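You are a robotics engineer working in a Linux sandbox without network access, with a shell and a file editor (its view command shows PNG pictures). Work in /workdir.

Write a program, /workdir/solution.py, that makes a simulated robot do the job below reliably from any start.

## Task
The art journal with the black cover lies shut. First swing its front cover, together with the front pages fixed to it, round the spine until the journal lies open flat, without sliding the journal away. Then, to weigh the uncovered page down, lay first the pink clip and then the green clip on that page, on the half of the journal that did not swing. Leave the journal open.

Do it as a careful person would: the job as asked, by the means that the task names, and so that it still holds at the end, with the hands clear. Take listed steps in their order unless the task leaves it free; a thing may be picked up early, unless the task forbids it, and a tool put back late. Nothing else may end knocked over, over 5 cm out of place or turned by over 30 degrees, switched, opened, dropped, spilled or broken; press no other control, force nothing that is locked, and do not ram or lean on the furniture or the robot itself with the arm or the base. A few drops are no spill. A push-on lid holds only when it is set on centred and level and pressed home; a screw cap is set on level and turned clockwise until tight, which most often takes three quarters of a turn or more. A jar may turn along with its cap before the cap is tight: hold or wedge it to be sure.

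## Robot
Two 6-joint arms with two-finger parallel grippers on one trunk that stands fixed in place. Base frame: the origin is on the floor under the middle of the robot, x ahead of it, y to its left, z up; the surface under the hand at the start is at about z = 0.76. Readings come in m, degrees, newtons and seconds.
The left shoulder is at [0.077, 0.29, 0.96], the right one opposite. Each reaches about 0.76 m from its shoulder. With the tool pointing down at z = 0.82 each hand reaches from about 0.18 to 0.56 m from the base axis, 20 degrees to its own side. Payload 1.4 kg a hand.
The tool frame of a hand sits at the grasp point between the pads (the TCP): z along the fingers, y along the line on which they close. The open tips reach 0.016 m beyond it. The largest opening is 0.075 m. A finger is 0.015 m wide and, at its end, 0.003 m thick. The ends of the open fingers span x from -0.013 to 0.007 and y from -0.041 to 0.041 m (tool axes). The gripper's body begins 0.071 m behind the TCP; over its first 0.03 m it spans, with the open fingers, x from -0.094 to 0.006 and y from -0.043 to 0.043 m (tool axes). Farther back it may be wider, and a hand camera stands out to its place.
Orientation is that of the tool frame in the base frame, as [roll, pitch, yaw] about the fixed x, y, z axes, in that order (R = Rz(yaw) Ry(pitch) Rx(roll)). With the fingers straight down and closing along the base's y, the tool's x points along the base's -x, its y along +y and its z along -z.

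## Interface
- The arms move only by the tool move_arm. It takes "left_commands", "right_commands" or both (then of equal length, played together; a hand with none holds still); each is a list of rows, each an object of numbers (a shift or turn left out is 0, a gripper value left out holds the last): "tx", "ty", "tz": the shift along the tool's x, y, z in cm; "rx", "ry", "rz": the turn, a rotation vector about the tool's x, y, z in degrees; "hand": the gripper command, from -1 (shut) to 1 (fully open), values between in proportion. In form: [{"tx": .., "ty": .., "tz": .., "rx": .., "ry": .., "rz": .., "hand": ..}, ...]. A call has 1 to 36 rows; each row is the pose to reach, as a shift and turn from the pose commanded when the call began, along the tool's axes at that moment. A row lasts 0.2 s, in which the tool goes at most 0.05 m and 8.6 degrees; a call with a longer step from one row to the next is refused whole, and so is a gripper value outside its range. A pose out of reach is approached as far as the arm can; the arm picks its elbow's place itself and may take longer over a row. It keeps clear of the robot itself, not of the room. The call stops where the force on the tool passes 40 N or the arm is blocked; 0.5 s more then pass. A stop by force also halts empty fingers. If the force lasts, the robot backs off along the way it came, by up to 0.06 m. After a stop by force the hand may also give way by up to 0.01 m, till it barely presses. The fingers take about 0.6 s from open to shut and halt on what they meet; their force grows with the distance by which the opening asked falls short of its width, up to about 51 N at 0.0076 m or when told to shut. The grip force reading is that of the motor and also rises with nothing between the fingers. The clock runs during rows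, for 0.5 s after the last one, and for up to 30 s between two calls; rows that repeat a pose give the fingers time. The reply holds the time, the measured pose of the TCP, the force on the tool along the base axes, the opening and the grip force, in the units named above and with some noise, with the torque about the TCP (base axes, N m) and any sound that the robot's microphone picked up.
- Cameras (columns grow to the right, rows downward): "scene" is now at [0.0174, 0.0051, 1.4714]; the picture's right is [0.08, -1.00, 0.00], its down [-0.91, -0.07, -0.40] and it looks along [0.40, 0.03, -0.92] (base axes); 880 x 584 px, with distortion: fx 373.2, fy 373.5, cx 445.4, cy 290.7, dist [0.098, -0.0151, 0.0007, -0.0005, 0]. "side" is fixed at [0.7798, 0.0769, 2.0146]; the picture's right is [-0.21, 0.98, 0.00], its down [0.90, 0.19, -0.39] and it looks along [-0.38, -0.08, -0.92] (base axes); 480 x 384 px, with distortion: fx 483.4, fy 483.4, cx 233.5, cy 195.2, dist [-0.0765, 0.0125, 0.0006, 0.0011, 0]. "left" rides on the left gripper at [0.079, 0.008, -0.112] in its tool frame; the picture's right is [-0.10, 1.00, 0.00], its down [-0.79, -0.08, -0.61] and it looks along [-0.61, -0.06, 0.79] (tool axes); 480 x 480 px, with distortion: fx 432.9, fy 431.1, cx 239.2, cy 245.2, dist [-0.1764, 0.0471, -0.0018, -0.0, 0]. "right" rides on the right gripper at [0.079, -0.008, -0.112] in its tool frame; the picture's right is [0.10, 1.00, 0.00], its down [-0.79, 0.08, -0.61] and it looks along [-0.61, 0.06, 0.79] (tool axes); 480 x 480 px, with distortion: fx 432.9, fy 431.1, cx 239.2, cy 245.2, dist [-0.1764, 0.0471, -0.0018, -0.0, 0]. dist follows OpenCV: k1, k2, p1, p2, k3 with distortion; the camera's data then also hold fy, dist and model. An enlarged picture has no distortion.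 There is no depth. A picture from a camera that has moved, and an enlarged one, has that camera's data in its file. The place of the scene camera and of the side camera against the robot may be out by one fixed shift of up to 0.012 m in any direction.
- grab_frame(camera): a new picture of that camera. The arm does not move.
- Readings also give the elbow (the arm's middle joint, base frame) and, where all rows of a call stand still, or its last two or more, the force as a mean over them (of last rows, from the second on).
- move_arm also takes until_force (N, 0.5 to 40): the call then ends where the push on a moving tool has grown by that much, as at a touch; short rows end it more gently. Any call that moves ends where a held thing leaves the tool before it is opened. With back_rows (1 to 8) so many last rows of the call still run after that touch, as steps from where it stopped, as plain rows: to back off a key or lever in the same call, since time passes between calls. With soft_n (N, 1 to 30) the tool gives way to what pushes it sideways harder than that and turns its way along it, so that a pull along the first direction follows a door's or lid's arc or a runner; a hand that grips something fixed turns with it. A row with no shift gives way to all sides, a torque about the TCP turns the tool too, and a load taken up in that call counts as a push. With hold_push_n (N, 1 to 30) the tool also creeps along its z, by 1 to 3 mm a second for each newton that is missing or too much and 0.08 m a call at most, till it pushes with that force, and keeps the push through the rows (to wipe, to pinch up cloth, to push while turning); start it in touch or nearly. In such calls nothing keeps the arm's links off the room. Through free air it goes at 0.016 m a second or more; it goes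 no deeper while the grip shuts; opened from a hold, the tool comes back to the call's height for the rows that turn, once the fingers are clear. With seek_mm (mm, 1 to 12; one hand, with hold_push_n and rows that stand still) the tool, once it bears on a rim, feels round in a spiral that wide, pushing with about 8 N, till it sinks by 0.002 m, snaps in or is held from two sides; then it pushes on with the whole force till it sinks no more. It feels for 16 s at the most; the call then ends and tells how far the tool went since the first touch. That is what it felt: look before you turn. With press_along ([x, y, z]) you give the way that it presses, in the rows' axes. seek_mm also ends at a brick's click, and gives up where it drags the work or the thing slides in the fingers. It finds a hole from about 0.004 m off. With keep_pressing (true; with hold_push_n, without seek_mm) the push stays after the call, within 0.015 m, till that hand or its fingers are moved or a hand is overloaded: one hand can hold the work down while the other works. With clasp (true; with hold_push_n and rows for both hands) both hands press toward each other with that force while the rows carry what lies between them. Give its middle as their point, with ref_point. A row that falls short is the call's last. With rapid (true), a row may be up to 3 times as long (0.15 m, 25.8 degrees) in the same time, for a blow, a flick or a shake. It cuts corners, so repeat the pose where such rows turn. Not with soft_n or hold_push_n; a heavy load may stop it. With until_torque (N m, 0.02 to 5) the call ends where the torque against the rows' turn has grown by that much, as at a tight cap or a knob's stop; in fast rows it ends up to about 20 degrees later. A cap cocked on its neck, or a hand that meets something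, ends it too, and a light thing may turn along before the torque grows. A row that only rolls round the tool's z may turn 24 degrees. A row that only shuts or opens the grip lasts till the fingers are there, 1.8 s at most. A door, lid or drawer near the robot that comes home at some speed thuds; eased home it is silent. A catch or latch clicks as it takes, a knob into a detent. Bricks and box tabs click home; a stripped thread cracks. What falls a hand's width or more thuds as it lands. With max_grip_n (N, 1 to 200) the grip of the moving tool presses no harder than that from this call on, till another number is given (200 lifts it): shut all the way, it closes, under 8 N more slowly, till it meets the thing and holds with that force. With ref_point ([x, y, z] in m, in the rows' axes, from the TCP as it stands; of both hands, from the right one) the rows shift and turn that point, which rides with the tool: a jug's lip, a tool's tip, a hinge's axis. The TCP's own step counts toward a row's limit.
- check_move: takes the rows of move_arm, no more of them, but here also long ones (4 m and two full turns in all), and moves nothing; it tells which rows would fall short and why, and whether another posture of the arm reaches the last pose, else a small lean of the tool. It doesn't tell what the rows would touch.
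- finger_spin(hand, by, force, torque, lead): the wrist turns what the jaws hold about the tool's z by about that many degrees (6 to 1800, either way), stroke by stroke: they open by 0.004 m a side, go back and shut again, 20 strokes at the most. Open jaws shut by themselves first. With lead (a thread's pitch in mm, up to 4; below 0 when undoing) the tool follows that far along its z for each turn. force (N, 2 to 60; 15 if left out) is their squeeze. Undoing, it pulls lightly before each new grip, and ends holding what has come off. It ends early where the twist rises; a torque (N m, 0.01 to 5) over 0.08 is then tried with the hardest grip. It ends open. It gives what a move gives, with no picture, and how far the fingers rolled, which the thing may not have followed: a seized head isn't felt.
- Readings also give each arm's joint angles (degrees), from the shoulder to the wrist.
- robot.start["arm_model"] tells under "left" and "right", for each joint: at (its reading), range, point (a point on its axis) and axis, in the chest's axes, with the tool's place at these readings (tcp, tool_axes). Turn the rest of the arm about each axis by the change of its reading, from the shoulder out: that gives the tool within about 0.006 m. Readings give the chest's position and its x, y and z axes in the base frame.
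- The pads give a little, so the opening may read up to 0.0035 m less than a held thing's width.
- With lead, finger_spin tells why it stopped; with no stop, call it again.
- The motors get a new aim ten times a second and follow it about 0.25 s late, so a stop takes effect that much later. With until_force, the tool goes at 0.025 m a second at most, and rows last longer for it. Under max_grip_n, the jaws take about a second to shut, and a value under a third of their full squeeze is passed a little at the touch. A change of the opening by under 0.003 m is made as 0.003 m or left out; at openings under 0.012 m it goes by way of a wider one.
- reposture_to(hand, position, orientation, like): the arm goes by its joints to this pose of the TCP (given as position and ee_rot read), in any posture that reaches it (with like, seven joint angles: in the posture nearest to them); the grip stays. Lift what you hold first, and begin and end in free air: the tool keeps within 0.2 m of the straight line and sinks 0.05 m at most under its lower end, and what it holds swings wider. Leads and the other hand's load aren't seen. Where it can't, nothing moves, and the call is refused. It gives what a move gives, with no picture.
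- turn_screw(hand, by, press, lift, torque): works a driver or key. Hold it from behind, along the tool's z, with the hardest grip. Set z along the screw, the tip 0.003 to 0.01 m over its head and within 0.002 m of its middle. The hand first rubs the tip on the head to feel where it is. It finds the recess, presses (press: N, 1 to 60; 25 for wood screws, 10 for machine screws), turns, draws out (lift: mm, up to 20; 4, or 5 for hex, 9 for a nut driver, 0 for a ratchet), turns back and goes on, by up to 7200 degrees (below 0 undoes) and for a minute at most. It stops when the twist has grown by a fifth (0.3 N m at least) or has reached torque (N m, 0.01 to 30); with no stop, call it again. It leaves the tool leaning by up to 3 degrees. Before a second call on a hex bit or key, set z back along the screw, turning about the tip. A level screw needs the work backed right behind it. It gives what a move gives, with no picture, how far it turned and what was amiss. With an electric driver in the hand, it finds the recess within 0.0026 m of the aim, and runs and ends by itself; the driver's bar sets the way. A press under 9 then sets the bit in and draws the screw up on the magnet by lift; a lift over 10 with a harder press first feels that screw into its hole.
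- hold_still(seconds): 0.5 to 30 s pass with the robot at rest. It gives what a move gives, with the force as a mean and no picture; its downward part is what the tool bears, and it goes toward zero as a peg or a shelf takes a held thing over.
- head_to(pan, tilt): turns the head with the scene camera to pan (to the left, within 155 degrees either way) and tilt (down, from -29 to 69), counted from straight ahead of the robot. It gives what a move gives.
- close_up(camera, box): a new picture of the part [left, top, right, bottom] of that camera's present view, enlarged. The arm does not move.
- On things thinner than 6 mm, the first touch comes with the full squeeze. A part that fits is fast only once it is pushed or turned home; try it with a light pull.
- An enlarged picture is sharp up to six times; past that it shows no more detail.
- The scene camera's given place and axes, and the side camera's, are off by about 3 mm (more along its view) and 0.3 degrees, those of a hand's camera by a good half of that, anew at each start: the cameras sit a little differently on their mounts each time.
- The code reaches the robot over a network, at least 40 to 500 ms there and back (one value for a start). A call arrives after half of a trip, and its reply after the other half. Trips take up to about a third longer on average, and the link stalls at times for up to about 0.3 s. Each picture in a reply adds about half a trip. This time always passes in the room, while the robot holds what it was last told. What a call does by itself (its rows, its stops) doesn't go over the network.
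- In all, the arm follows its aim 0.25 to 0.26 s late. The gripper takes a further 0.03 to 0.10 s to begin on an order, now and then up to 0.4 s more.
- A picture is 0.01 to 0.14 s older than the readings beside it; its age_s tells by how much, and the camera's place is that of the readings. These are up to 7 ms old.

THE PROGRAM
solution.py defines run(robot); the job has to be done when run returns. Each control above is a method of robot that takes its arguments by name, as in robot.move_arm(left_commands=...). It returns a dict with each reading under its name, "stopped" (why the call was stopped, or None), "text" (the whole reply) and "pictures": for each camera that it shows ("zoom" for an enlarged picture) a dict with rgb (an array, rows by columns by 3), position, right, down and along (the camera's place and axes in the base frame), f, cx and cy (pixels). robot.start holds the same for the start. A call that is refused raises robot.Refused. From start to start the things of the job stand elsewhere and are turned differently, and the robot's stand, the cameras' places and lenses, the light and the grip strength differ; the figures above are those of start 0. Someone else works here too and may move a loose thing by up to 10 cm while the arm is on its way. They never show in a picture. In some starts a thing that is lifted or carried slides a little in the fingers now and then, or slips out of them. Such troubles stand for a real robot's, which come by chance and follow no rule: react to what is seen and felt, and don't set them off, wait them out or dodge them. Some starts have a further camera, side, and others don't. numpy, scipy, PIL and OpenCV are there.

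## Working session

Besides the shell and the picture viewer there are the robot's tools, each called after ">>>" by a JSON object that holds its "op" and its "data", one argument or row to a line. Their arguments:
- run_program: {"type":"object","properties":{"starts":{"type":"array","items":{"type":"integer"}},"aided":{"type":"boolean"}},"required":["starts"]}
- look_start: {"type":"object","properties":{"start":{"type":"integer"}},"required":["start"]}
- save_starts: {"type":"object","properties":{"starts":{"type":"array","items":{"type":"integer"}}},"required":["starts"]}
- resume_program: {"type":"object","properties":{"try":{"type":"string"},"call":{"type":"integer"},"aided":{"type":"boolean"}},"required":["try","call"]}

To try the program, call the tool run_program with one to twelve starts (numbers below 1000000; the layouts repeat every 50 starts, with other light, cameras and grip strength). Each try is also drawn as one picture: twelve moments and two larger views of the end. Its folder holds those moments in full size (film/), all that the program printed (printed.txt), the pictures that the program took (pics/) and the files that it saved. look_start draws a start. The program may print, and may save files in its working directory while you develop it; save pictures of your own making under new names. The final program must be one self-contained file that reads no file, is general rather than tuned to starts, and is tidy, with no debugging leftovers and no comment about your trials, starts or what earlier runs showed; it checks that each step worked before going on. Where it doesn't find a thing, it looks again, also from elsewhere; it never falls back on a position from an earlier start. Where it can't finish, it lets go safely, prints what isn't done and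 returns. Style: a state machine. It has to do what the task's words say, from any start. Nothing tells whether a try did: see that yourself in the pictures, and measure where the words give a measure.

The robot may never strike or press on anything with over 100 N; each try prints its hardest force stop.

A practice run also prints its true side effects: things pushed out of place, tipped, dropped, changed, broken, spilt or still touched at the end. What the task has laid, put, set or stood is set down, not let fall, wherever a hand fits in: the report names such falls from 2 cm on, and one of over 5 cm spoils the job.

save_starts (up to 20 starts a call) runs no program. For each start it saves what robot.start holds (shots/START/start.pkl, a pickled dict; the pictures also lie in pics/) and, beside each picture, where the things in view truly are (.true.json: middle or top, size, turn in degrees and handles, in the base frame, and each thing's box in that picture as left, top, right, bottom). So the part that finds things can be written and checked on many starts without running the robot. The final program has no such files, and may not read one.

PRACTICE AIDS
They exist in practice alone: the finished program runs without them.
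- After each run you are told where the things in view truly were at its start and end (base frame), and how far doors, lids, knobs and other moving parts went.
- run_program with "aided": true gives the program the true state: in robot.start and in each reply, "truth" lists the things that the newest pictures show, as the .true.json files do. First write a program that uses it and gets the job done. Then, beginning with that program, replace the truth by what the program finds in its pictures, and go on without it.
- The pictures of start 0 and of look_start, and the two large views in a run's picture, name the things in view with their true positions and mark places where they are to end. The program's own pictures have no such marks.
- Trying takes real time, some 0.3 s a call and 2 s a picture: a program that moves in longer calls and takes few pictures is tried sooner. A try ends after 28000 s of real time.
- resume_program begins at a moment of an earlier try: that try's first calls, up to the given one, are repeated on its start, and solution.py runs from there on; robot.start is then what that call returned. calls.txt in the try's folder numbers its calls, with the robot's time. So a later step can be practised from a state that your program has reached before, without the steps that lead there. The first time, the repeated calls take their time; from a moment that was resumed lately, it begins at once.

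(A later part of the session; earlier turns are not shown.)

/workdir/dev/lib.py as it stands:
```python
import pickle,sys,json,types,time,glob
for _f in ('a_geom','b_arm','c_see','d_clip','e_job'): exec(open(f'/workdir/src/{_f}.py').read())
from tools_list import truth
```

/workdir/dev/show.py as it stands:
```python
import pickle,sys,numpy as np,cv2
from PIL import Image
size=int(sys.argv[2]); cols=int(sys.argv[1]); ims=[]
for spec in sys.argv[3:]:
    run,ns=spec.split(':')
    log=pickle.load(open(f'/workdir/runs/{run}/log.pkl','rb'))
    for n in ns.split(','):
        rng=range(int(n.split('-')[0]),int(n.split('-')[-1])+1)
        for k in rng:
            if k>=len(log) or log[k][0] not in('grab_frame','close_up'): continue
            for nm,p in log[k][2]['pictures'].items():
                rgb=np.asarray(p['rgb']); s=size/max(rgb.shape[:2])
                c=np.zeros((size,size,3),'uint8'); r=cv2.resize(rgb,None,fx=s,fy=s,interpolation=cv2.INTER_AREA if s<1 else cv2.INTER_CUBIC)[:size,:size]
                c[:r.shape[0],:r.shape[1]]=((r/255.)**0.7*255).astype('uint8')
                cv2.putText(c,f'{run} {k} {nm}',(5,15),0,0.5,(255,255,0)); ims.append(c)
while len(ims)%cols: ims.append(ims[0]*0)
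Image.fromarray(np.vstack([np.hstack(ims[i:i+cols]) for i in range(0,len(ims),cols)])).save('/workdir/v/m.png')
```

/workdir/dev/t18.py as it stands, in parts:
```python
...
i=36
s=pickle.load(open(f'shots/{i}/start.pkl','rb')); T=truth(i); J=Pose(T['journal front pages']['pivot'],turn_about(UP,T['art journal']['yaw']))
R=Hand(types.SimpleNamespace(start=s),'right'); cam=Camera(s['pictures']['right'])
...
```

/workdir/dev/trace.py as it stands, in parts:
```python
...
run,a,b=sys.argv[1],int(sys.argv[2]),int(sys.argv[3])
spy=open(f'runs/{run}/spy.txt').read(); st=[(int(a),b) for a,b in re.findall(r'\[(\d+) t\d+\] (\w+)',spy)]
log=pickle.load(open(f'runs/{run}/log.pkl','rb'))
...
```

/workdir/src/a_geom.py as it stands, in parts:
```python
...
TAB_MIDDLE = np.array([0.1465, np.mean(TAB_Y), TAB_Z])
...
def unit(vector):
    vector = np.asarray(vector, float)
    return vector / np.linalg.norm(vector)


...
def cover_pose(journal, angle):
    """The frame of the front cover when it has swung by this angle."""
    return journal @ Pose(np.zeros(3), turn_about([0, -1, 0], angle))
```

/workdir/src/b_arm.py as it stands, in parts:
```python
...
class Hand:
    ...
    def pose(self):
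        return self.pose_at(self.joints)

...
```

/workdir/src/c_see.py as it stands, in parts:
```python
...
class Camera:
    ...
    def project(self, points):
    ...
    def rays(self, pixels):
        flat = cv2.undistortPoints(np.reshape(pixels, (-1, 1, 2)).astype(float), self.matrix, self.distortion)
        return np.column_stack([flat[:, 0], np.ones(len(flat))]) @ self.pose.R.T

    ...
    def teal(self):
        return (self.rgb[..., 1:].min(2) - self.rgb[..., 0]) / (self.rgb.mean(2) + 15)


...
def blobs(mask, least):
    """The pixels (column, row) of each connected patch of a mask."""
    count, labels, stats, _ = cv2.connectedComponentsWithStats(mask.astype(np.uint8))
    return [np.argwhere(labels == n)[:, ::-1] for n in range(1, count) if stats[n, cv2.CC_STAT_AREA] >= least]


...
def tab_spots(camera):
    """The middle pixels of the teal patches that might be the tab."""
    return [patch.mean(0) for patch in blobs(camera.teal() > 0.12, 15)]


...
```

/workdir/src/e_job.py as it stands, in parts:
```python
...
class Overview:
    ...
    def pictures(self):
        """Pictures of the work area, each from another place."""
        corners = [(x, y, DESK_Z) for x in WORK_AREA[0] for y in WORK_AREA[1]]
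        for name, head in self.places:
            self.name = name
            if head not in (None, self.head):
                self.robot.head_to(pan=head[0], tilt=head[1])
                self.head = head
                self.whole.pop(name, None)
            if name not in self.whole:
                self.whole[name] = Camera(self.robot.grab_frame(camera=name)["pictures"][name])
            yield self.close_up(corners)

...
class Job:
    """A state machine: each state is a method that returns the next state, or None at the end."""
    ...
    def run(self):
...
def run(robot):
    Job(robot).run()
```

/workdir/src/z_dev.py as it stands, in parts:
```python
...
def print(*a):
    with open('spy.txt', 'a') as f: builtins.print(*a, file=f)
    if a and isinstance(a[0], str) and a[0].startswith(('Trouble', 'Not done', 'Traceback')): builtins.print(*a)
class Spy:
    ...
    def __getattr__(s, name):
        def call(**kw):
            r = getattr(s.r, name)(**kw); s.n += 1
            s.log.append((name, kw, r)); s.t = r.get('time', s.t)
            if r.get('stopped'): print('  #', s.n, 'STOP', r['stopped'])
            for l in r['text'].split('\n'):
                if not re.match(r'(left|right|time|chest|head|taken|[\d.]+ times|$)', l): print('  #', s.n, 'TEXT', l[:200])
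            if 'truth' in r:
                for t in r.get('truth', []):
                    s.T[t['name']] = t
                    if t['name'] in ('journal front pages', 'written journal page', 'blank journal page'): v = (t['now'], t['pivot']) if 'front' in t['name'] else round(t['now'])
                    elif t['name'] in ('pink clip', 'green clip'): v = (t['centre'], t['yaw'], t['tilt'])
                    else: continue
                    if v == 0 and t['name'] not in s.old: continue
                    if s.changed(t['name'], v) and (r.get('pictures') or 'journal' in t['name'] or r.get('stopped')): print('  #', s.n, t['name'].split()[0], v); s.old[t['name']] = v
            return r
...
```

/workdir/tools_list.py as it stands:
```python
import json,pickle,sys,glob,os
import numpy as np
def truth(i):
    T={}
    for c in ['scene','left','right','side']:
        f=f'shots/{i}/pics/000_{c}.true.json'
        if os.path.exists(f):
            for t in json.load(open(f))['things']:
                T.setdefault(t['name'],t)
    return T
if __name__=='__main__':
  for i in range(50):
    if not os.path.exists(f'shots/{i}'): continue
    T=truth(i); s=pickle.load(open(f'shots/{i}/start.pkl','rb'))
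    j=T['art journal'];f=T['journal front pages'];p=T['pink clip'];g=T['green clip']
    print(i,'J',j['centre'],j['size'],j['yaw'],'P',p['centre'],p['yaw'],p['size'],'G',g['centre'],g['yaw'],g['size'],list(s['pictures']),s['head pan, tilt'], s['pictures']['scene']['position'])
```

```bash
cd /workdir; python dev/show.py 4 330 030_start336:111,112,118-124 030_start386:66-75; grep -n "lift\|slide_along\|  way (" runs/030_start386/spy.txt runs/030_start336/spy.txt;  cat > /tmp/q.py <<'E'
exec(open('/workdir/dev/lib.py').read())
log=pickle.load(open('/workdir/runs/030_start336/log.pkl','rb'))
class End(Exception): pass
class Fake:
    Refused=KeyError
    def __init__(s): s.start=log[0][2]; s.n=0
    def __getattr__(s,name):
        def call(**kw):
            s.n+=1
            while log[s.n][0]=='grab_frame' and name!='grab_frame': s.n+=1
            if s.n>126 or log[s.n][0]!=name: raise End
            return log[s.n][2]
        return call
F=Fake(); ta=tab_angle
def tab_angle(camera,journal):
    r=ta(camera,journal); angles=np.arange(-5,100); arc=np.array([cover_pose(journal,a)(TAB_MIDDLE) for a in angles]); o=[]
    for spot in tab_spots(camera):
        m=np.linalg.norm(np.cross(arc-camera.pose.p,unit(camera.rays(spot)[0])),axis=1); o.append((spot.round().tolist(),round(m.min()*1000),int(angles[m.argmin()])))
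    print(F.n,r,o,'max teal',camera.teal().max().round(2),'pred',camera.project(arc[73]).round()); return r
try: Job(F).run()
except End: pass
E
python /tmp/q.py
```

```text
runs/030_start386/spy.txt:27:  way (True, 1, -70, 31) green
runs/030_start386/spy.txt:36:[58 t74] lift
runs/030_start386/spy.txt:47:[70 t87] slide_along
runs/030_start336/spy.txt:27:  way (True, 1, -70, 31) green
runs/030_start336/spy.txt:36:[60 t76] lift
runs/030_start336/spy.txt:44:Trouble in lift: the cover is not up
runs/030_start336/spy.txt:58:  way (True, 1, -87, 31) green
runs/030_start336/spy.txt:67:[107 t129] lift
runs/030_start336/spy.txt:78:Trouble in lift: the cover is not up
runs/030_start336/spy.txt:95:  way (True, 1, -87, 31) green
runs/030_start336/spy.txt:104:[164 t197] lift
runs/030_start336/spy.txt:115:[176 t210] slide_along
66 6 [([23.0, 112.0], 4, 6), ([278.0, 217.0], 9, 42), ([147.0, 320.0], 41, 31)] max teal 0.28 pred [[513. 115.]]
68 6 [([23.0, 112.0], 4, 6), ([278.0, 217.0], 9, 42), ([147.0, 321.0], 41, 31)] max teal 0.27 pred [[513. 115.]]
69 5 [([543.0, 348.0], 10, 5)] max teal 0.23 pred [[418. 287.]]
Trouble in lift: the cover is not up
71 6 [([23.0, 112.0], 4, 6), ([278.0, 217.0], 9, 42), ([147.0, 320.0], 41, 31)] max teal 0.28 pred [[513. 115.]]
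112 19 [([139.0, 197.0], 1, 19), ([317.0, 195.0], 6, 42), ([189.0, 308.0], 30, 30)] max teal 0.28 pred [[572. 141.]]
119 None [] max teal 0.14 pred [[129. 202.]]
121 None [] max teal 0.14 pred [[129. 202.]]
122 None [] max teal 0.05 pred [[427. 288.]]
Trouble in lift: the cover is not up
124 70 [([136.0, 216.0], 3, 70)] max teal 0.14 pred [[129. 202.]]
```

View /workdir/v/m.png

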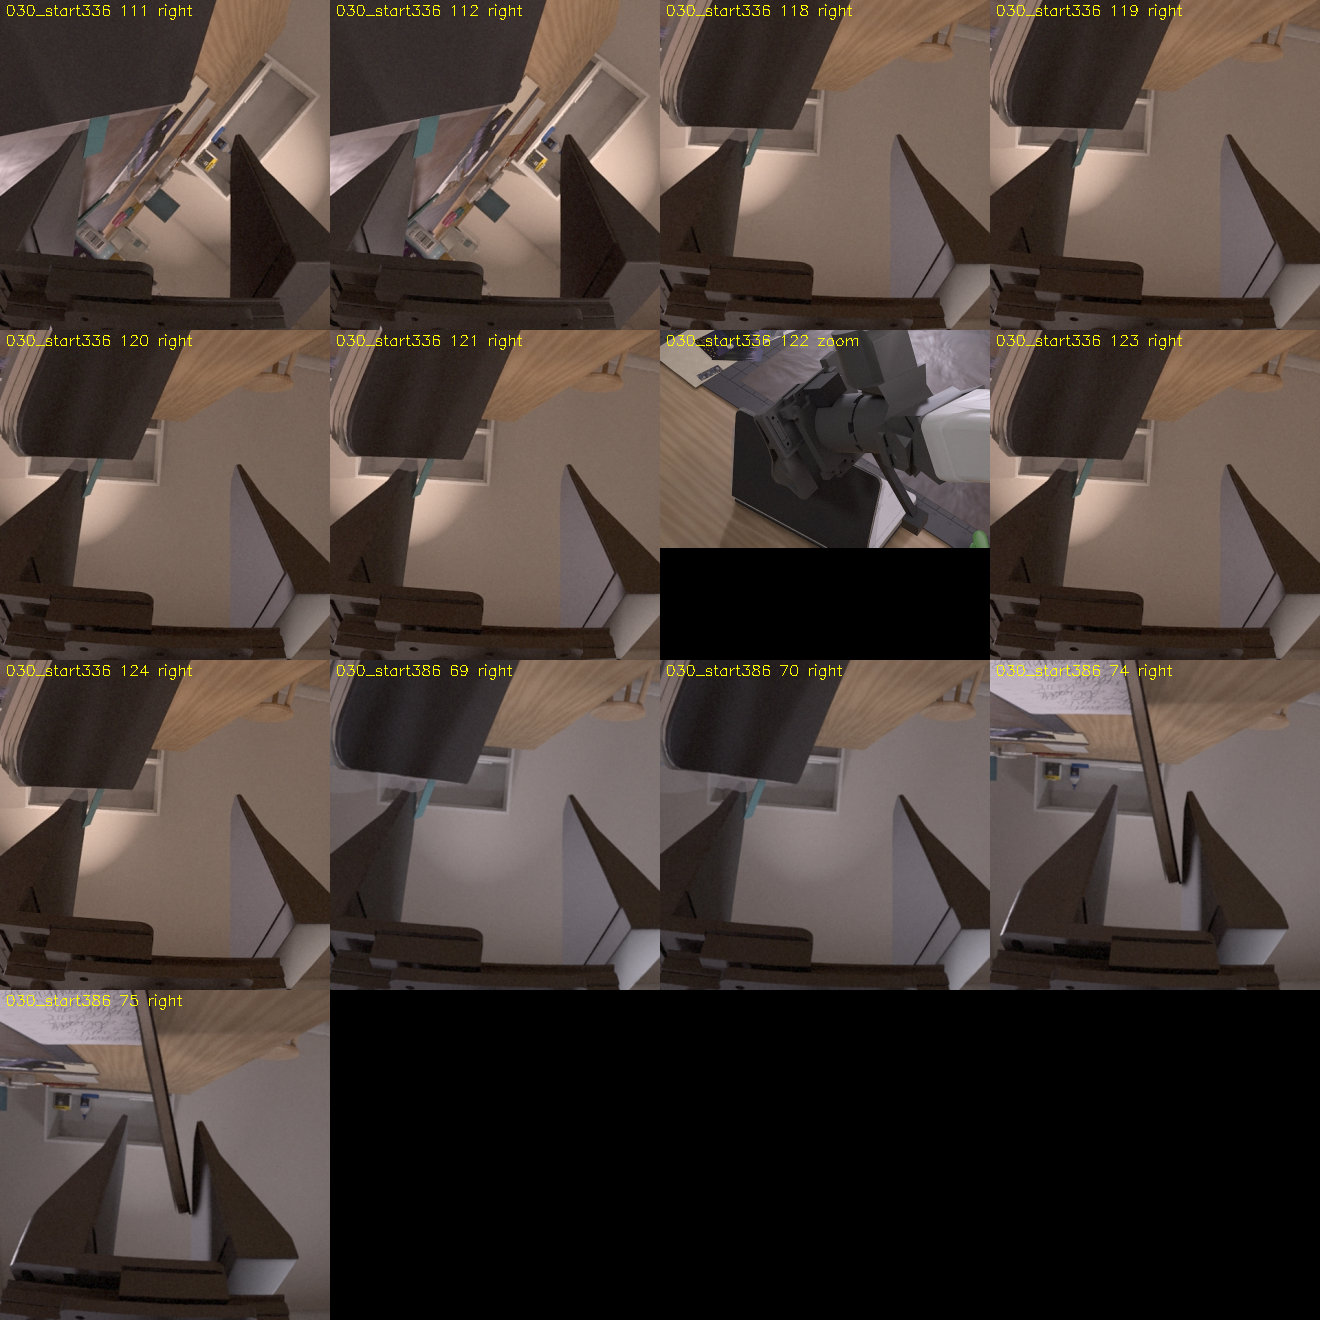

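```bash
cd /workdir; cat > /tmp/q.py <<'E'
exec(open('/workdir/dev/lib.py').read())
import re
for f in sorted(glob.glob('runs/02[679]*[38]6/log.pkl')+glob.glob('runs/03*[38]6/log.pkl')):
    log=pickle.load(open(f,'rb')); spy=open(f.replace('log.pkl','spy.txt')).read(); st=[(int(a),b) for a,b in re.findall(r'\[(\d+) t\d+\] (\w+)',spy)]
    out=[]; last=None; ar=[]
    for k,(n,kw,r) in enumerate(log):
        T={t['name']:t for t in r.get('truth',[]) or []}
        if 'art journal' in T and 'journal front pages' in T:
            v=(np.array(T['art journal']['centre'][:2])*1000,T['art journal']['yaw'])
            if last is None: last=v
            if np.linalg.norm(v[0]-last[0])>2.5 or abs(v[1]-last[1])>1.5:
                out.append(f"{k} {[b for q,b in st if q<k][-1]}@{T['journal front pages']['now']:.0f} {(v[0]-last[0]).round().astype(int).tolist()} {v[1]-last[1]:.0f}°"); last=v
        if n in('grab_frame','close_up') and 'journal front pages' in T and 60<T['journal front pages']['now']<110:
            c=Camera(list(r['pictures'].values())[0]); t=c.teal()
            ar.append(f"{n[0]}{T['journal front pages']['now']:.0f}:"+'/'.join(str(max([len(b) for b in blobs(t>th,1)],default=0)) for th in (0.12,0.06)))
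    print(f[5:-8],re.findall(r'way \(True, 1, (-\d+)',spy),'; '.join(out)); print('     ',' '.join(ar))
E
python /tmp/q.py
```

```text
026_start36 ['-70'] 48 lift@10 [4, 2] 3°
      g68:463/583 g68:61/88 g98:229/509 g98:290/509 c98:521/585
026_start86 ['-87'] 
      g69:330/477 g69:0/66 g86:466/560 g86:440/543 c86:812/882
027_start136 ['-87'] 50 lift@37 [1, 3] 2°; 57 slide_along@76 [1, 7] 0°
      g67:483/567 g67:47/78 g84:529/606 g84:539/605 c84:928/996
027_start186 ['-87', '-70'] 54 lift@0 [-3, 4] 0°; 55 lift@3 [-6, 6] -1°; 113 lay_open@169 [0, 2] 2°; 150 carry@181 [2, -2] -1°
      g68:46/363 g68:119/152 g98:213/383 g98:147/384 c98:362/433
027_start236 ['-87'] 49 lift@29 [2, 2] 2°; 57 slide_along@77 [1, 4] -1°; 63 lay_open@181 [3, 2] -1°
      g69:413/513 g69:36/65 g85:391/496 g85:383/501 c85:940/1007
029_start186 [] 
      
029_start286 ['-87'] 60 lift@19 [1, 2] 2°
      g68:314/488 g68:327/498 g98:409/506 g98:411/506 g98:392/503 g98:381/504 c98:509/585
030_start186 ['-70', '-70', '-70', '-70', '-70', '-70', '-70'] 251 lift@-0 [-6, 4] -1°; 253 lift@12 [-2, 3] -1°; 307 lift@-0 [-1, 4] 1°; 308 lift@0 [-7, 6] -2°
      g66:231/477 g66:194/480 g66:171/477 g66:161/481 c66:0/0 g66:171/476 g66:131/476 g65:57/273 g65:45/273 g65:47/284 g65:43/269 c65:0/0 g65:71/273 g65:74/268
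030_start336 ['-70', '-87', '-87'] 61 lift@-0 [-4, 4] -1°; 62 lift@15 [9, 3] 5°; 109 lift@6 [3, 1] 1°; 113 lift@28 [4, 3] 3°; 166 lift@8 [4, 4] 2°; 167 lift@16 [-3, 2] -1°; 170 lift@28 [3, 2] 1°; 186 lay_open@174 [1, 3] 1°; 225 carry@180 [2, -3] 0°
      g69:4/363 g69:12/366 g69:9/373 g69:14/359 c69:0/0 g69:11/358 g69:16/359 g69:41/392 g69:46/403 g99:20/79 g99:20/79 g99:17/77 g99:20/81 c99:618/684
030_start386 ['-70'] 60 lift@15 [9, 2] 5°; 67 lift@59 [2, 2] 1°
      g70:653/739 g70:659/745 g104:227/288 g104:252/308 g104:244/307 g104:242/304 c104:395/478
```

```bash
cd /workdir; wc -l src/*.py; cat build.sh; cat src/e_job.py
```

```text
  123 src/a_geom.py
  262 src/b_arm.py
  254 src/c_see.py
   85 src/d_clip.py
   26 src/dev_clip.py
   77 src/dev_open.py
  553 src/e_job.py
   17 src/x_body.py
   14 src/x_roll.py
   17 src/x_sweep.py
   73 src/z_dev.py
 1501 total
#!/bin/bash
cd /workdir; cat src/a_geom.py src/b_arm.py src/c_see.py src/d_clip.py src/e_job.py > solution.py
[ "$1" = final ] || cat src/z_dev.py >> solution.py
python -c "import ast;ast.parse(open('solution.py').read())" && wc -l solution.py


# ---------------------------------------------------------------- looking over the desk

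class Overview:
    """The cameras that see the whole desk."""
    HEAD_POSES = ((-5, 58), (-24, 64), (14, 50))

    def __init__(self, robot):
        self.robot = robot
        self.places = [("scene", head) for head in self.HEAD_POSES]
        if "side" in robot.start["pictures"]:
            self.places.append(("side", None))
        self.name = self.head = None
        self.whole = {}
        self.rise = {"scene": 0.0, "side": 0.0}  # how much higher each camera is than it says

    def pictures(self):
        """Pictures of the work area, each from another place."""
        corners = [(x, y, DESK_Z) for x in WORK_AREA[0] for y in WORK_AREA[1]]
        for name, head in self.places:
            self.name = name
            if head not in (None, self.head):
                self.robot.head_to(pan=head[0], tilt=head[1])
                self.head = head
                self.whole.pop(name, None)
            if name not in self.whole:
                self.whole[name] = Camera(self.robot.grab_frame(camera=name)["pictures"][name])
            yield self.close_up(corners)

    def close_up(self, points):
        whole = self.whole[self.name]
        pixels = whole.project(points)
        low = np.clip(pixels.min(0), 0, whole.size - 41)
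        high = np.clip(pixels.max(0), low + 40, whole.size - 1)
        reply = self.robot.close_up(camera=self.name, box=np.r_[low, high].astype(int).tolist())
        camera = Camera(reply["pictures"]["zoom"])
        camera.pose = camera.pose.shifted(UP * self.rise[self.name])
        return camera

    def find_shut_journal(self, picture):
        for guess in guess_journal(picture)[:2]:
            camera = self.close_up(guess([(x, y, 0) for x in (-0.03, 0.19) for y in (-0.14, 0.14)]))
            journal = OUTLINE.fit(camera, guess, (0.02, 0.01, 0.1), 0.015)
            if journal is not None and abs(HINGE_Z - journal.p[2]) < 0.025:
                rise = HINGE_Z - journal.p[2]
                self.rise[self.name] += rise
                picture.pose = picture.pose.shifted(UP * rise)
                return journal.shifted(UP * rise)
        return None

    def find_journal(self):
        """The journal's pose, whether it lies open, and the picture that showed it."""
        for picture in self.pictures():
            journal = find_open_journal(picture)
            if journal is not None:
                return journal, True, picture
            journal = self.find_shut_journal(picture)
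            if journal is not None:
                return journal, False, picture
        raise Trouble("the journal is nowhere to be seen, shut or open")


# ---------------------------------------------------------------- poses of the hands

def backed(pose, distance):
    return pose.shifted(-distance * pose.R[:, 2])


class Way:
    """One way of opening the journal: a hand hooks the tab and lifts, and a hand forks the cover at one end.

    end is 1 for a fork at the tail edge, and -1 for the mirror image of it all at the head edge.
    skew is the hook's heading, counted from straight at the fore edge; slant is the fork's, towards the hinge.
    A hand that works alone comes to the tab from that end, turns into the fork while it lifts, and slides along.
    """
    FORK_STANDOFF = 0.07

    def __init__(self, hooking, forking, end, skew, slant):
        self.hooking, self.forking, self.alone = hooking, forking, hooking is forking
        self.end, self.skew, self.slant = end, skew, slant
        self.lean, self.lift_angle, self.fork_angle = (55, 68, 90) if self.alone else (50, 47, 50)
        self.lower_finger = -end if self.alone else end
        self.tip = np.array([TIP_X, self.lower_finger * FULL_OPENING / 2, TIP_Z])

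    @staticmethod
    def options(left, right):
        """All ways, best first."""
        for end, hooking, forking in ((1, right, left), (-1, left, right)):
            for slant, skew in product((25, 31, 38, 46), (0, 15, -15, 30)):
                yield Way(hooking, forking, end, skew, slant)
        for end, hand in ((1, right), (-1, left)):
            for slant, skew in product((31, 25), (-70, -87, -95)):
                yield Way(hand, hand, end, skew, slant)

    def hook(self, journal, angle=0.0, out=0.0, up=0.0):
        """The wide open hand with its lower fingertip under the tab of a cover at this angle.

        On the way up it goes deeper, and swings clear of the other hand or round into the fork.
        """
        skew = self.skew if self.alone else np.interp(angle, (15, 45), (self.skew, 12))
        R = tool_axes(journal.heading + 180 + self.end * skew, self.lean, -90 * self.lower_finger)
        edge, outward = np.array([TAB_END, TAB_MIDDLE[1], TAB_Z]), np.array([1.0, 0, 0])
        if self.alone:
            edge, outward = edge - [0.006, self.end * np.ptp(TAB_Y) / 2, 0], np.array([0.4, -self.end, 0])
            ahead = self.fork(journal, max(angle, 38) + self.fork_angle - self.lift_angle)
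            R = Pose(edge, R).towards(ahead, np.interp(angle, (6, 38), (0, 1))).R
        tip = cover_pose(journal, angle)(edge) + np.interp(angle, (0, 6), (0.015, 0.02)) * R[:, 2]
        return Pose.placing(self.tip, tip + journal.R @ (out * outward + up * UP), R)

    def hover(self, journal):
        """The hooking hand over the tab, from where its camera sees enough of the cover."""
        if self.alone:
            return self.hook(journal).shifted(journal.R @ [0.003, -0.07 * self.end, 0.06])
        return self.hook(journal, out=0.02, up=0.06)

    def slide(self, journal):
        """A lone hand's poses astride the upright cover: at the tab, at the corner, and at the end."""
        fork, plane = self.fork(journal, self.fork_angle), cover_pose(journal, self.fork_angle).R
        shifts = np.array([(0.034, 0.075, 0), (0.03, 0, 0), (0, 0, 0)]) * [1, self.end, 1]
        return [fork.shifted(plane @ shift) for shift in shifts]

    def fork(self, journal, angle):
        """The hand with a finger on either side of the end of a cover at this angle.

        On the way up the fingers lie in the cover's plane, so that they do not wedge the journal away;
        on the way down they slope to the desk, so that the hand stays above it.
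        """
        slope, depth = np.interp(angle, (70, 170), (self.slant, 28)), 0.032
        R = tool_axes(journal.heading + 90 * self.end, 90 - slope, self.end * min(90 - angle, 0))
        R = turn_about(journal.R[:, 1], max(90 - angle, 0)) @ R
        cover = cover_pose(journal, angle)
        edge = cover([0.102, -self.end * HALF_LENGTH, 0.003 - depth / 2 * R[:, 2] @ cover.R[:, 2]])
        return Pose.placing([0, 0, TIP_Z - depth], edge, R)

    def exit(self, journal):
        """The fork's last poses: with the cover all but down, slipped out from under it, and raised."""
        last = self.fork(journal, 170)
        lowest = min(last([TIP_X, side * (FORK_OPENING / 2 + 0.003), TIP_Z])[2] for side in (-1, 1))
        last = last.shifted(UP * (DESK_Z + 0.005 - lowest))
        shifts = np.array([(0, 0, 0), (0, -0.052, 0.007), (0, -0.065, 0.1)]) * [1, self.end, 1]
        return [last.shifted(journal.R @ shift) for shift in shifts]

    def fork_poses(self, journal):
        """A sample of the poses of the forking hand."""
        poses = [self.fork(journal, angle) for angle in (self.fork_angle, 90, 115, 140)] + self.exit(journal)
        if self.alone:
            return poses + self.slide(journal)
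        lowest = self.fork(journal, self.lift_angle - 5)
        return poses + [lowest, backed(lowest, self.FORK_STANDOFF), backed(poses[0], self.FORK_STANDOFF)]

    def in_reach(self, journal):
        hooks = [self.hook(journal, angle) for angle in (0, 6, 20, 38, self.lift_angle)]
        return (self.hooking.reaches(*hooks, self.hover(journal))
                and self.forking.reaches(*self.fork_poses(journal)))

    def room(self, journal, clip):
        """How far a clip stays from the hands, and from where the cover comes down."""
        hooks = [self.hook(journal, out=out, up=-0.003) for out in (0, 0.01, 0.02)]
        x, y, _ = journal.inverse()(clip.points).T
        landing = np.max([x, -TAB_END - x, np.abs(y) - HALF_LENGTH], axis=0).min()
        return min(landing, clearance(hooks, FULL_OPENING, clip.points),
                   clearance(self.fork_poses(journal), FORK_OPENING, clip.points))


def near_edge(journal, hand):
    """A frame in the middle of the page's edge that faces an arm, x pointing at the arm; and half that edge."""
    quarters = round((hand.bearing(journal.p) + 180 - journal.heading) / 90)
    halves = np.roll([PAGE_WIDTH / 2, HALF_LENGTH], quarters)
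    middle = [PAGE_WIDTH / 2, 0, 0] + halves[0] * level(90 * quarters)
    return journal @ Pose(middle, turn_about(UP, 90 * quarters)), halves[1]


def tip_height(pose):
    """The height of the fingertips of a hand that closes along a level line."""
    return pose([TIP_X + 0.003, 0, TIP_Z])[2]


def grasp_pose(ground, heading, lean, gap=TIP_GAP):
    """Fingers on both sides of a clip whose middle is over this point, their tips just off the floor."""
    pose = Pose.placing([0, 0, TIP_Z - 0.01], ground, tool_axes(heading, lean))
    return pose.shifted(UP * (ground[2] + gap - tip_height(pose)))


def carried(pose, floor):
    """The pose that has a clip, gripped at this floor's height, just high enough to pass over the other."""
    return pose.shifted(UP * (DESK_Z + 0.042 - floor))


# ---------------------------------------------------------------- the job

class Job:
    """A state machine: each state is a method that returns the next state, or None at the end."""
    MOST_SURVEYS = 18
    HOVER = 0.09
    CLIP_GRIP_N = 25

    def __init__(self, robot):
        self.left, self.right = Hand(robot, "left"), Hand(robot, "right")
        self.overview = Overview(robot)
        self.surveys = 0
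        self.calibrated = self.is_open = False
        self.journal = None
        self.clips = {}
        self.laid = 0  # how many of the clips were set down on the page and are still there
        self.way = self.near_journal = self.angle = None  # for the opening under way
        self.colour = self.spots = self.spot = self.lean = self.release = None  # for the clip under way
        self.leans_tried = []

    def run(self):
        recovery = {self.lift: self.lower_cover, self.take_over: self.free_fork, self.slide_along: self.free_fork,
                    self.free_fork: self.lower_cover, self.pick: self.put_down, self.carry: self.put_down,
                    self.put_down: self.let_go, self.back_off: self.survey}
        state = self.survey
        while state is not None:
            try:
                state = state()
            except Trouble as trouble:
                print(f"Trouble in {state.__name__}: {trouble}")
                state = recovery.get(state, self.back_off)
        missing = [] if self.is_open else ["the journal is not open"]
        missing += [f"the {colour} clip is not laid" for colour in list(CLIP_TINTS)[self.laid:]]
        print("Not done: " + "; ".join(missing) + "." if missing else "The journal is open, both clips are on it.")

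    # ------------------------------------------------------------ looking

    def look_over_desk(self):
        self.right.park()
        self.left.park()
        self.journal, self.is_open, picture = self.overview.find_journal()
        self.clips = {colour: find_clip(picture, colour, self.journal) for colour in CLIP_TINTS}

    def survey(self):
        """With the hands clear, see how things stand and choose the next step."""
        self.surveys += 1
        if self.surveys > self.MOST_SURVEYS + 1:
            return None
        self.look_over_desk()
        if self.is_open:
            step = self.next_clip()
        else:
            self.laid = 0
            step = self.plan_opening if self.calibrated else self.calibrate
        return step if self.surveys <= self.MOST_SURVEYS else None

    def next_clip(self):
        """Turn to the first clip that has not been laid, or is no longer on the page."""
        for count, colour in enumerate(CLIP_TINTS):
            self.clips[colour] = self.clips[colour] or self.search(colour)
            if count == self.laid or not on_page(self.journal, self.clips[colour].points):
                edge, half = near_edge(self.journal, self.right)
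                across = np.clip([0.04, -0.04, 0.065, -0.065], 0.034 - half, half - 0.034)
                self.spots = [edge([-inside, y, 0]) for inside in (0.05, 0.062) for y in across]
                self.laid, self.colour = count, colour
                return self.plan_move
        return None

    def search(self, colour):
        """Look for a clip from the other places, and then with the right hand's camera."""
        for picture in self.overview.pictures():
            clip = find_clip(picture, colour, self.journal)
            if clip is not None:
                return clip
        for target in [np.array([x, y, DESK_Z]) for x in (0.3, 0.5) for y in (-0.3, -0.1, 0.1)]:
            for pose in self.right.viewpoints(target, [self.right.bearing(target)]):
                self.right.travel(pose)
                clip = find_clip(self.right.look(), colour, self.journal)
                if clip is not None:
                    self.right.park()
                    return clip
        raise Trouble(f"the {colour} clip is nowhere to be seen")

    def calibrate(self):
        """Let each hand look at the shut journal, which tells where that hand truly is."""
        journal, sightings = self.journal, {self.left: [], self.right: []}
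        for hand, inward in ((self.left, -1), (self.right, 1)):
            for pose in hand.viewpoints(journal([0.07, 0, 0]), inward * np.array([45, 5, 75, -25])):
                hand.travel(pose)
                seen = sight_journal(hand.look(), journal, (0.03, 0.1, 0.1), 0.02)
                if seen is not None:
                    sightings[hand].append((hand.joints, journal @ seen.inverse() @ hand.pose))
                if len(sightings[hand]) == 2:
                    break
            if not sightings[hand]:
                raise Trouble(f"the {hand.side} hand does not see the journal")
            hand.park()
        self.look_over_desk()
        if journal.steps_to(self.journal, 0.004, 1.5) > 1:
            raise Trouble("the journal has been moved")
        for hand, pairs in sightings.items():
            hand.learn(pairs)
        self.calibrated = True
        return self.plan_opening

    # ------------------------------------------------------------ opening the journal

    def plan_opening(self):
        """Choose a way that is in reach; first move aside a clip that bars it."""
        journal, barred = self.journal, []
        for way in Way.options(self.left, self.right):
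            if way.in_reach(journal):
                rooms = {colour: way.room(journal, clip) for colour, clip in self.clips.items() if clip is not None}
                if min(rooms.values(), default=1.0) > 0.004:
                    self.way = way
                    return self.hook
                barred.append((way, min(rooms, key=rooms.get)))
        if not barred:
            raise Trouble("the cover is out of reach")
        way, self.colour = barred[0]
        edge, _ = near_edge(journal, self.right)
        spots = [np.r_[edge([x, y, 0])[:2], DESK_Z] for x in (0.095, 0.135, 0.175, 0.215) for y in (0.06, 0, -0.06)]
        clips = [Clip(Pose(spot, turn_about(UP, self.right.bearing(spot)))) for spot in spots]
        self.spots = [clip.pose.p for clip in clips if way.room(journal, clip) > 0.015]
        return self.plan_move

    def sight_tab(self, within=0.016):
        """Refresh the journal's pose from the hooking hand's camera."""
        camera = self.way.hooking.look()
        seen = sight_journal(camera, self.near_journal, (0.01, 0.01, 0.02), 0.008, spine=not self.way.alone)
        if seen is None or np.linalg.norm(seen(TAB_MIDDLE) - self.journal(TAB_MIDDLE)) > within:
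            raise Trouble("the tab is not where it was")
        self.near_journal = seen

    def hook(self):
        """Bring the forking hand near, and the hooking hand's lower fingertip under the tab."""
        way, hand = self.way, self.way.hooking
        self.near_journal, self.calibrated = self.journal, False  # a second attempt starts with new sightings
        if not way.alone:
            way.forking.travel(backed(way.fork(self.journal, way.lift_angle), way.FORK_STANDOFF), 0.058)
        hand.travel(way.hover(self.journal), FULL_OPENING)
        if way.alone:  # the arm is stretched far out, where its errors are others
            self.sight_tab(0.028)
            hand.learn(hand.sightings + [(hand.joints, self.journal @ self.near_journal.inverse() @ hand.pose)])
            self.near_journal = self.journal
        self.sight_tab()
        before = way.hook(self.near_journal, out=0.02)
        hand.follow([before.shifted(UP * 0.015)])
        hand.follow([before], 0.006, lead=True)
        self.sight_tab()
        hand.settle(way.hook(self.near_journal, out=0.02), 0.003)
        under = way.hook(self.near_journal, up=-0.001)
        hand.follow([under], 0.005, lead=True)
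        hand.settle(under, 0.0025)
        x, y, z = (hand.pose(way.tip) - under(way.tip)) @ self.near_journal.R
        if x > 0.0055 or abs(y) > 0.007 or z > 0.007:
            raise Trouble("the fingertip has not got under the tab")
        return self.lift

    def check_cover(self, least):
        """Read the cover's angle off its tab, with a hand's camera or from above."""
        arc = self.journal([(x, y, z) for x in (0, 0.17) for y in (-0.06, 0.06) for z in (0, 0.17)])
        for look in (self.way.hooking.look, self.way.forking.look, lambda: self.overview.close_up(arc)):
            angle = tab_angle(look(), self.near_journal)
            if angle is not None and angle >= least:
                self.angle = angle
                return
        raise Trouble("the cover is not up")

    def lift(self):
        """Raise the cover by its tab."""
        way = self.way
        for angle in (angle for angle in (6, 12, 20, 29, 38, 47, 57, 68) if angle <= way.lift_angle):
            way.hooking.follow([way.hook(self.near_journal, angle)], 0.006, lead=True)
            if angle in (20, way.lift_angle):
                self.check_cover(angle - 10)
        return self.slide_along if way.alone else self.take_over

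    def take_over(self):
        """Put the other hand's fingers loosely round the cover, and take the hook away."""
        way = self.way
        fork = way.fork(self.journal, np.clip(self.angle - 1, way.lift_angle - 5, way.fork_angle))
        way.forking.follow([backed(fork, 0.05)], 0.01)
        way.forking.follow([fork], 0.01, lead=True)
        way.forking.set_opening(FORK_OPENING)
        way.hooking.withdraw(0.06)
        self.check_cover(25)
        way.hooking.park()
        return self.lay_open

    def slide_along(self):
        """Close the lone hand's fingers loosely round the cover, and slide them to its end while it stands."""
        hand, (at_tab, *onward) = self.way.forking, self.way.slide(self.journal)
        hand.follow([at_tab], 0.005, lead=True)
        hand.set_opening(FORK_OPENING)
        hand.follow(onward, 0.01)
        self.check_cover(65)
        return self.lay_open

    def lay_open(self):
        """Swing the cover over, lower it to the desk and slip the fingers out."""
        way, hand = self.way, self.way.forking
        hand.follow([way.fork(self.journal, angle) for angle in np.linspace(way.fork_angle, 162, 30)])
        down, out, away = way.exit(self.journal)
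        hand.follow([down], 0.005, lead=True)
        hand.follow([out], 0.005)
        hand.follow([away])
        return self.survey

    # ------------------------------------------------------------ moving a clip

    def other_clips(self):
        return [clip for colour, clip in self.clips.items() if colour != self.colour and clip is not None]

    def grasps(self, clip, lean, askew):
        """Merit, pose and opening of the reachable grasps that close this far from square across a clip."""
        floor = clip.pose.p[2]
        journal = journal_points(self.journal, self.is_open) - UP * (floor - DESK_Z)
        neighbours = np.vstack([journal] + [other.points for other in self.other_clips()])
        openings = np.array([0.054, 0.046] if clip.on_its_side else [0.044, 0.034])
        for heading in clip.pose.heading + np.unique([askew, -askew, 180 + askew, 180 - askew]):
            aside = abs((heading - self.right.bearing(clip.pose.p) + 180) % 360 - 180)
            for shift, rise in ((0, 0), (-0.008, 0), (0.008, 0), (-0.008, 0.011)):
                grasp = grasp_pose(clip.pose([shift, 0, 0]), heading, lean, TIP_GAP + rise)
                if not self.right.reaches(grasp, backed(grasp, self.HOVER), carried(grasp, floor)):
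                    continue
                for opening in openings + 0.0005 * askew:
                    room = clearance([grasp, backed(grasp, 0.02)], opening, neighbours)
                    merit = min(room, 0.004) + 0.2 * (opening - abs(shift)) - 0.4 * rise
                    yield merit - 0.0005 * askew - 1e-5 * aside, grasp, opening

    def choose_grasp(self, clip, lean):
        """The squarest grasp in reach that keeps best clear of the neighbours, or None."""
        for askew in (0, 20, 40):
            options = list(self.grasps(clip, lean, askew))
            if options:
                return max(options, key=lambda option: option[0])
        return None

    def choose_release(self):
        """A free spot that is in reach, a steep lean there, and the pose that sets a clip down on it."""
        def room(spot):
            gaps = [np.linalg.norm((other.points - spot)[:, :2], axis=1).min() for other in self.other_clips()]
            return min(gaps + [0.055])

        for spot in sorted(self.spots, key=room, reverse=True):
            for lean in [*range(15, 46, 3), 8]:
                release = grasp_pose(spot, self.right.bearing(spot), lean)
                if self.right.reaches(release, carried(release, spot[2]), bend=30):
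                    return spot, lean, release
        raise Trouble(f"no spot for the {self.colour} clip is in reach")

    def plan_move(self):
        """Choose where the clip goes, and a lean of the hand that tilts it as little as may be on the way."""
        self.spot, lean, release = self.choose_release()
        merits = {}
        for tilt in (0, -8, 8, -16, 16, -25):
            choice = self.choose_grasp(self.clips[self.colour], lean + tilt)
            if choice is not None:
                merits[tilt] = choice[0] - 0.0004 * abs(tilt) - 0.002 * self.leans_tried.count(lean + tilt)
        if not merits:
            raise Trouble(f"the {self.colour} clip is out of reach")
        tilt = max(merits, key=merits.get)
        self.lean, self.release = lean + tilt, release.shifted(UP * 0.0004 * abs(tilt))
        self.leans_tried.append(self.lean)
        return self.pick

    def pick(self):
        """Close in on the clip, looking again on the way, and grip it across its waist."""
        right = self.right
        _, grasp, opening = self.choose_grasp(self.clips[self.colour], self.lean)
        right.travel(backed(grasp, self.HOVER), opening)
        for distance, lead in ((0.045, False), (0.018, True)):
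            clip = find_clip(right.look(), self.colour, self.journal)
            choice = clip and self.choose_grasp(clip, self.lean)
            if not choice or grasp.steps_to(choice[1], 0.03, 25) > 1:
                raise Trouble(f"the {self.colour} clip is not where it was")
            self.clips[self.colour] = clip
            _, grasp, right.opening = choice
            right.follow([backed(grasp, distance)], 0.012, lead)
        right.follow([grasp], 0.006, lead=True)
        right.settle(grasp, 0.003)
        if np.linalg.norm(right.pose.p - grasp.p) > 0.01:
            raise Trouble(f"the fingers do not get down beside the {self.colour} clip")
        right.set_opening(0.0, max_grip_n=self.CLIP_GRIP_N)
        self.check_grip()
        return self.carry

    def check_grip(self):
        if not 0.006 < self.right.width < 0.032:
            raise Trouble(f"the {self.colour} clip is not between the fingers")

    def carry(self):
        """Carry the clip low to its spot, coming in over the near edge of the page, and set it down."""
        right, floor = self.right, self.clips[self.colour].pose.p[2]
        release = self.release.shifted(UP * (tip_height(right.pose) - floor - TIP_GAP))
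        above = carried(release, self.spot[2])
        entry = above.shifted(near_edge(self.journal, right)[0].R[:, 0] * (0.09 if self.is_open else 0.0))
        right.follow([carried(right.pose, floor)], 0.01)
        self.check_grip()
        right.follow([entry, above])
        right.follow([release.shifted(UP * 0.012)], 0.008)
        self.check_grip()
        for _ in range(3):
            right.follow([release.shifted(-UP * 0.001)], 0.004, lead=True)
            if tip_height(right.pose) < tip_height(release) + 0.004:
                break
        self.check_grip()
        if tip_height(right.pose) > tip_height(release) + 0.016:
            raise Trouble(f"the {self.colour} clip does not get down to its spot")
        self.leans_tried.clear()
        if self.is_open:
            self.laid += 1
        return self.let_go

    def let_go(self):
        """Open the fingers a little and draw them back."""
        self.right.set_opening(self.right.width + 0.026)
        self.right.withdraw(0.08)
        return self.survey

    # ------------------------------------------------------------ getting out of trouble

    def free_fork(self):
        """Take the fork off the cover, or slide the lone hand back to the tab."""
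        way, hand = self.way, self.way.forking
        if way.alone:
            hand.follow(way.slide(self.journal)[1::-1], 0.01)
            hand.set_opening(FULL_OPENING)
        else:
            hand.set_opening(0.058)
            hand.withdraw(0.05)
        return self.lower_cover

    def lower_cover(self):
        """Let the cover down again if it still rests on the hook."""
        way, hand = self.way, self.way.hooking
        x, _, z = self.near_journal.inverse()(hand.pose(way.tip))
        angle = tab_angle(hand.look(), self.near_journal)
        if angle is not None and angle > 4 and np.hypot(x, z) < TAB_END:
            hand.follow([way.hook(self.near_journal, lower) for lower in np.linspace(angle, 0, 8)], 0.008)
        return self.back_off

    def put_down(self):
        """Lower whatever the right hand still holds straight down."""
        right = self.right
        if right.opening > 0 or right.width < 0.004:
            return self.back_off
        floor = HINGE_Z if on_page(self.journal, right.pose.p, -0.03) else DESK_Z
        right.retreat(UP * min(0.0, floor + TIP_GAP - tip_height(right.pose)))
        return self.let_go

    def back_off(self):
        """Draw both hands back and up, to start afresh."""
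        self.calibrated = False
        for hand in (self.right, self.left):
            if hand.pose.p[2] < DESK_Z + 0.16:
                hand.withdraw(0.05)
                hand.retreat(UP * 0.05)
        return self.survey


def run(robot):
    Job(robot).run()
```

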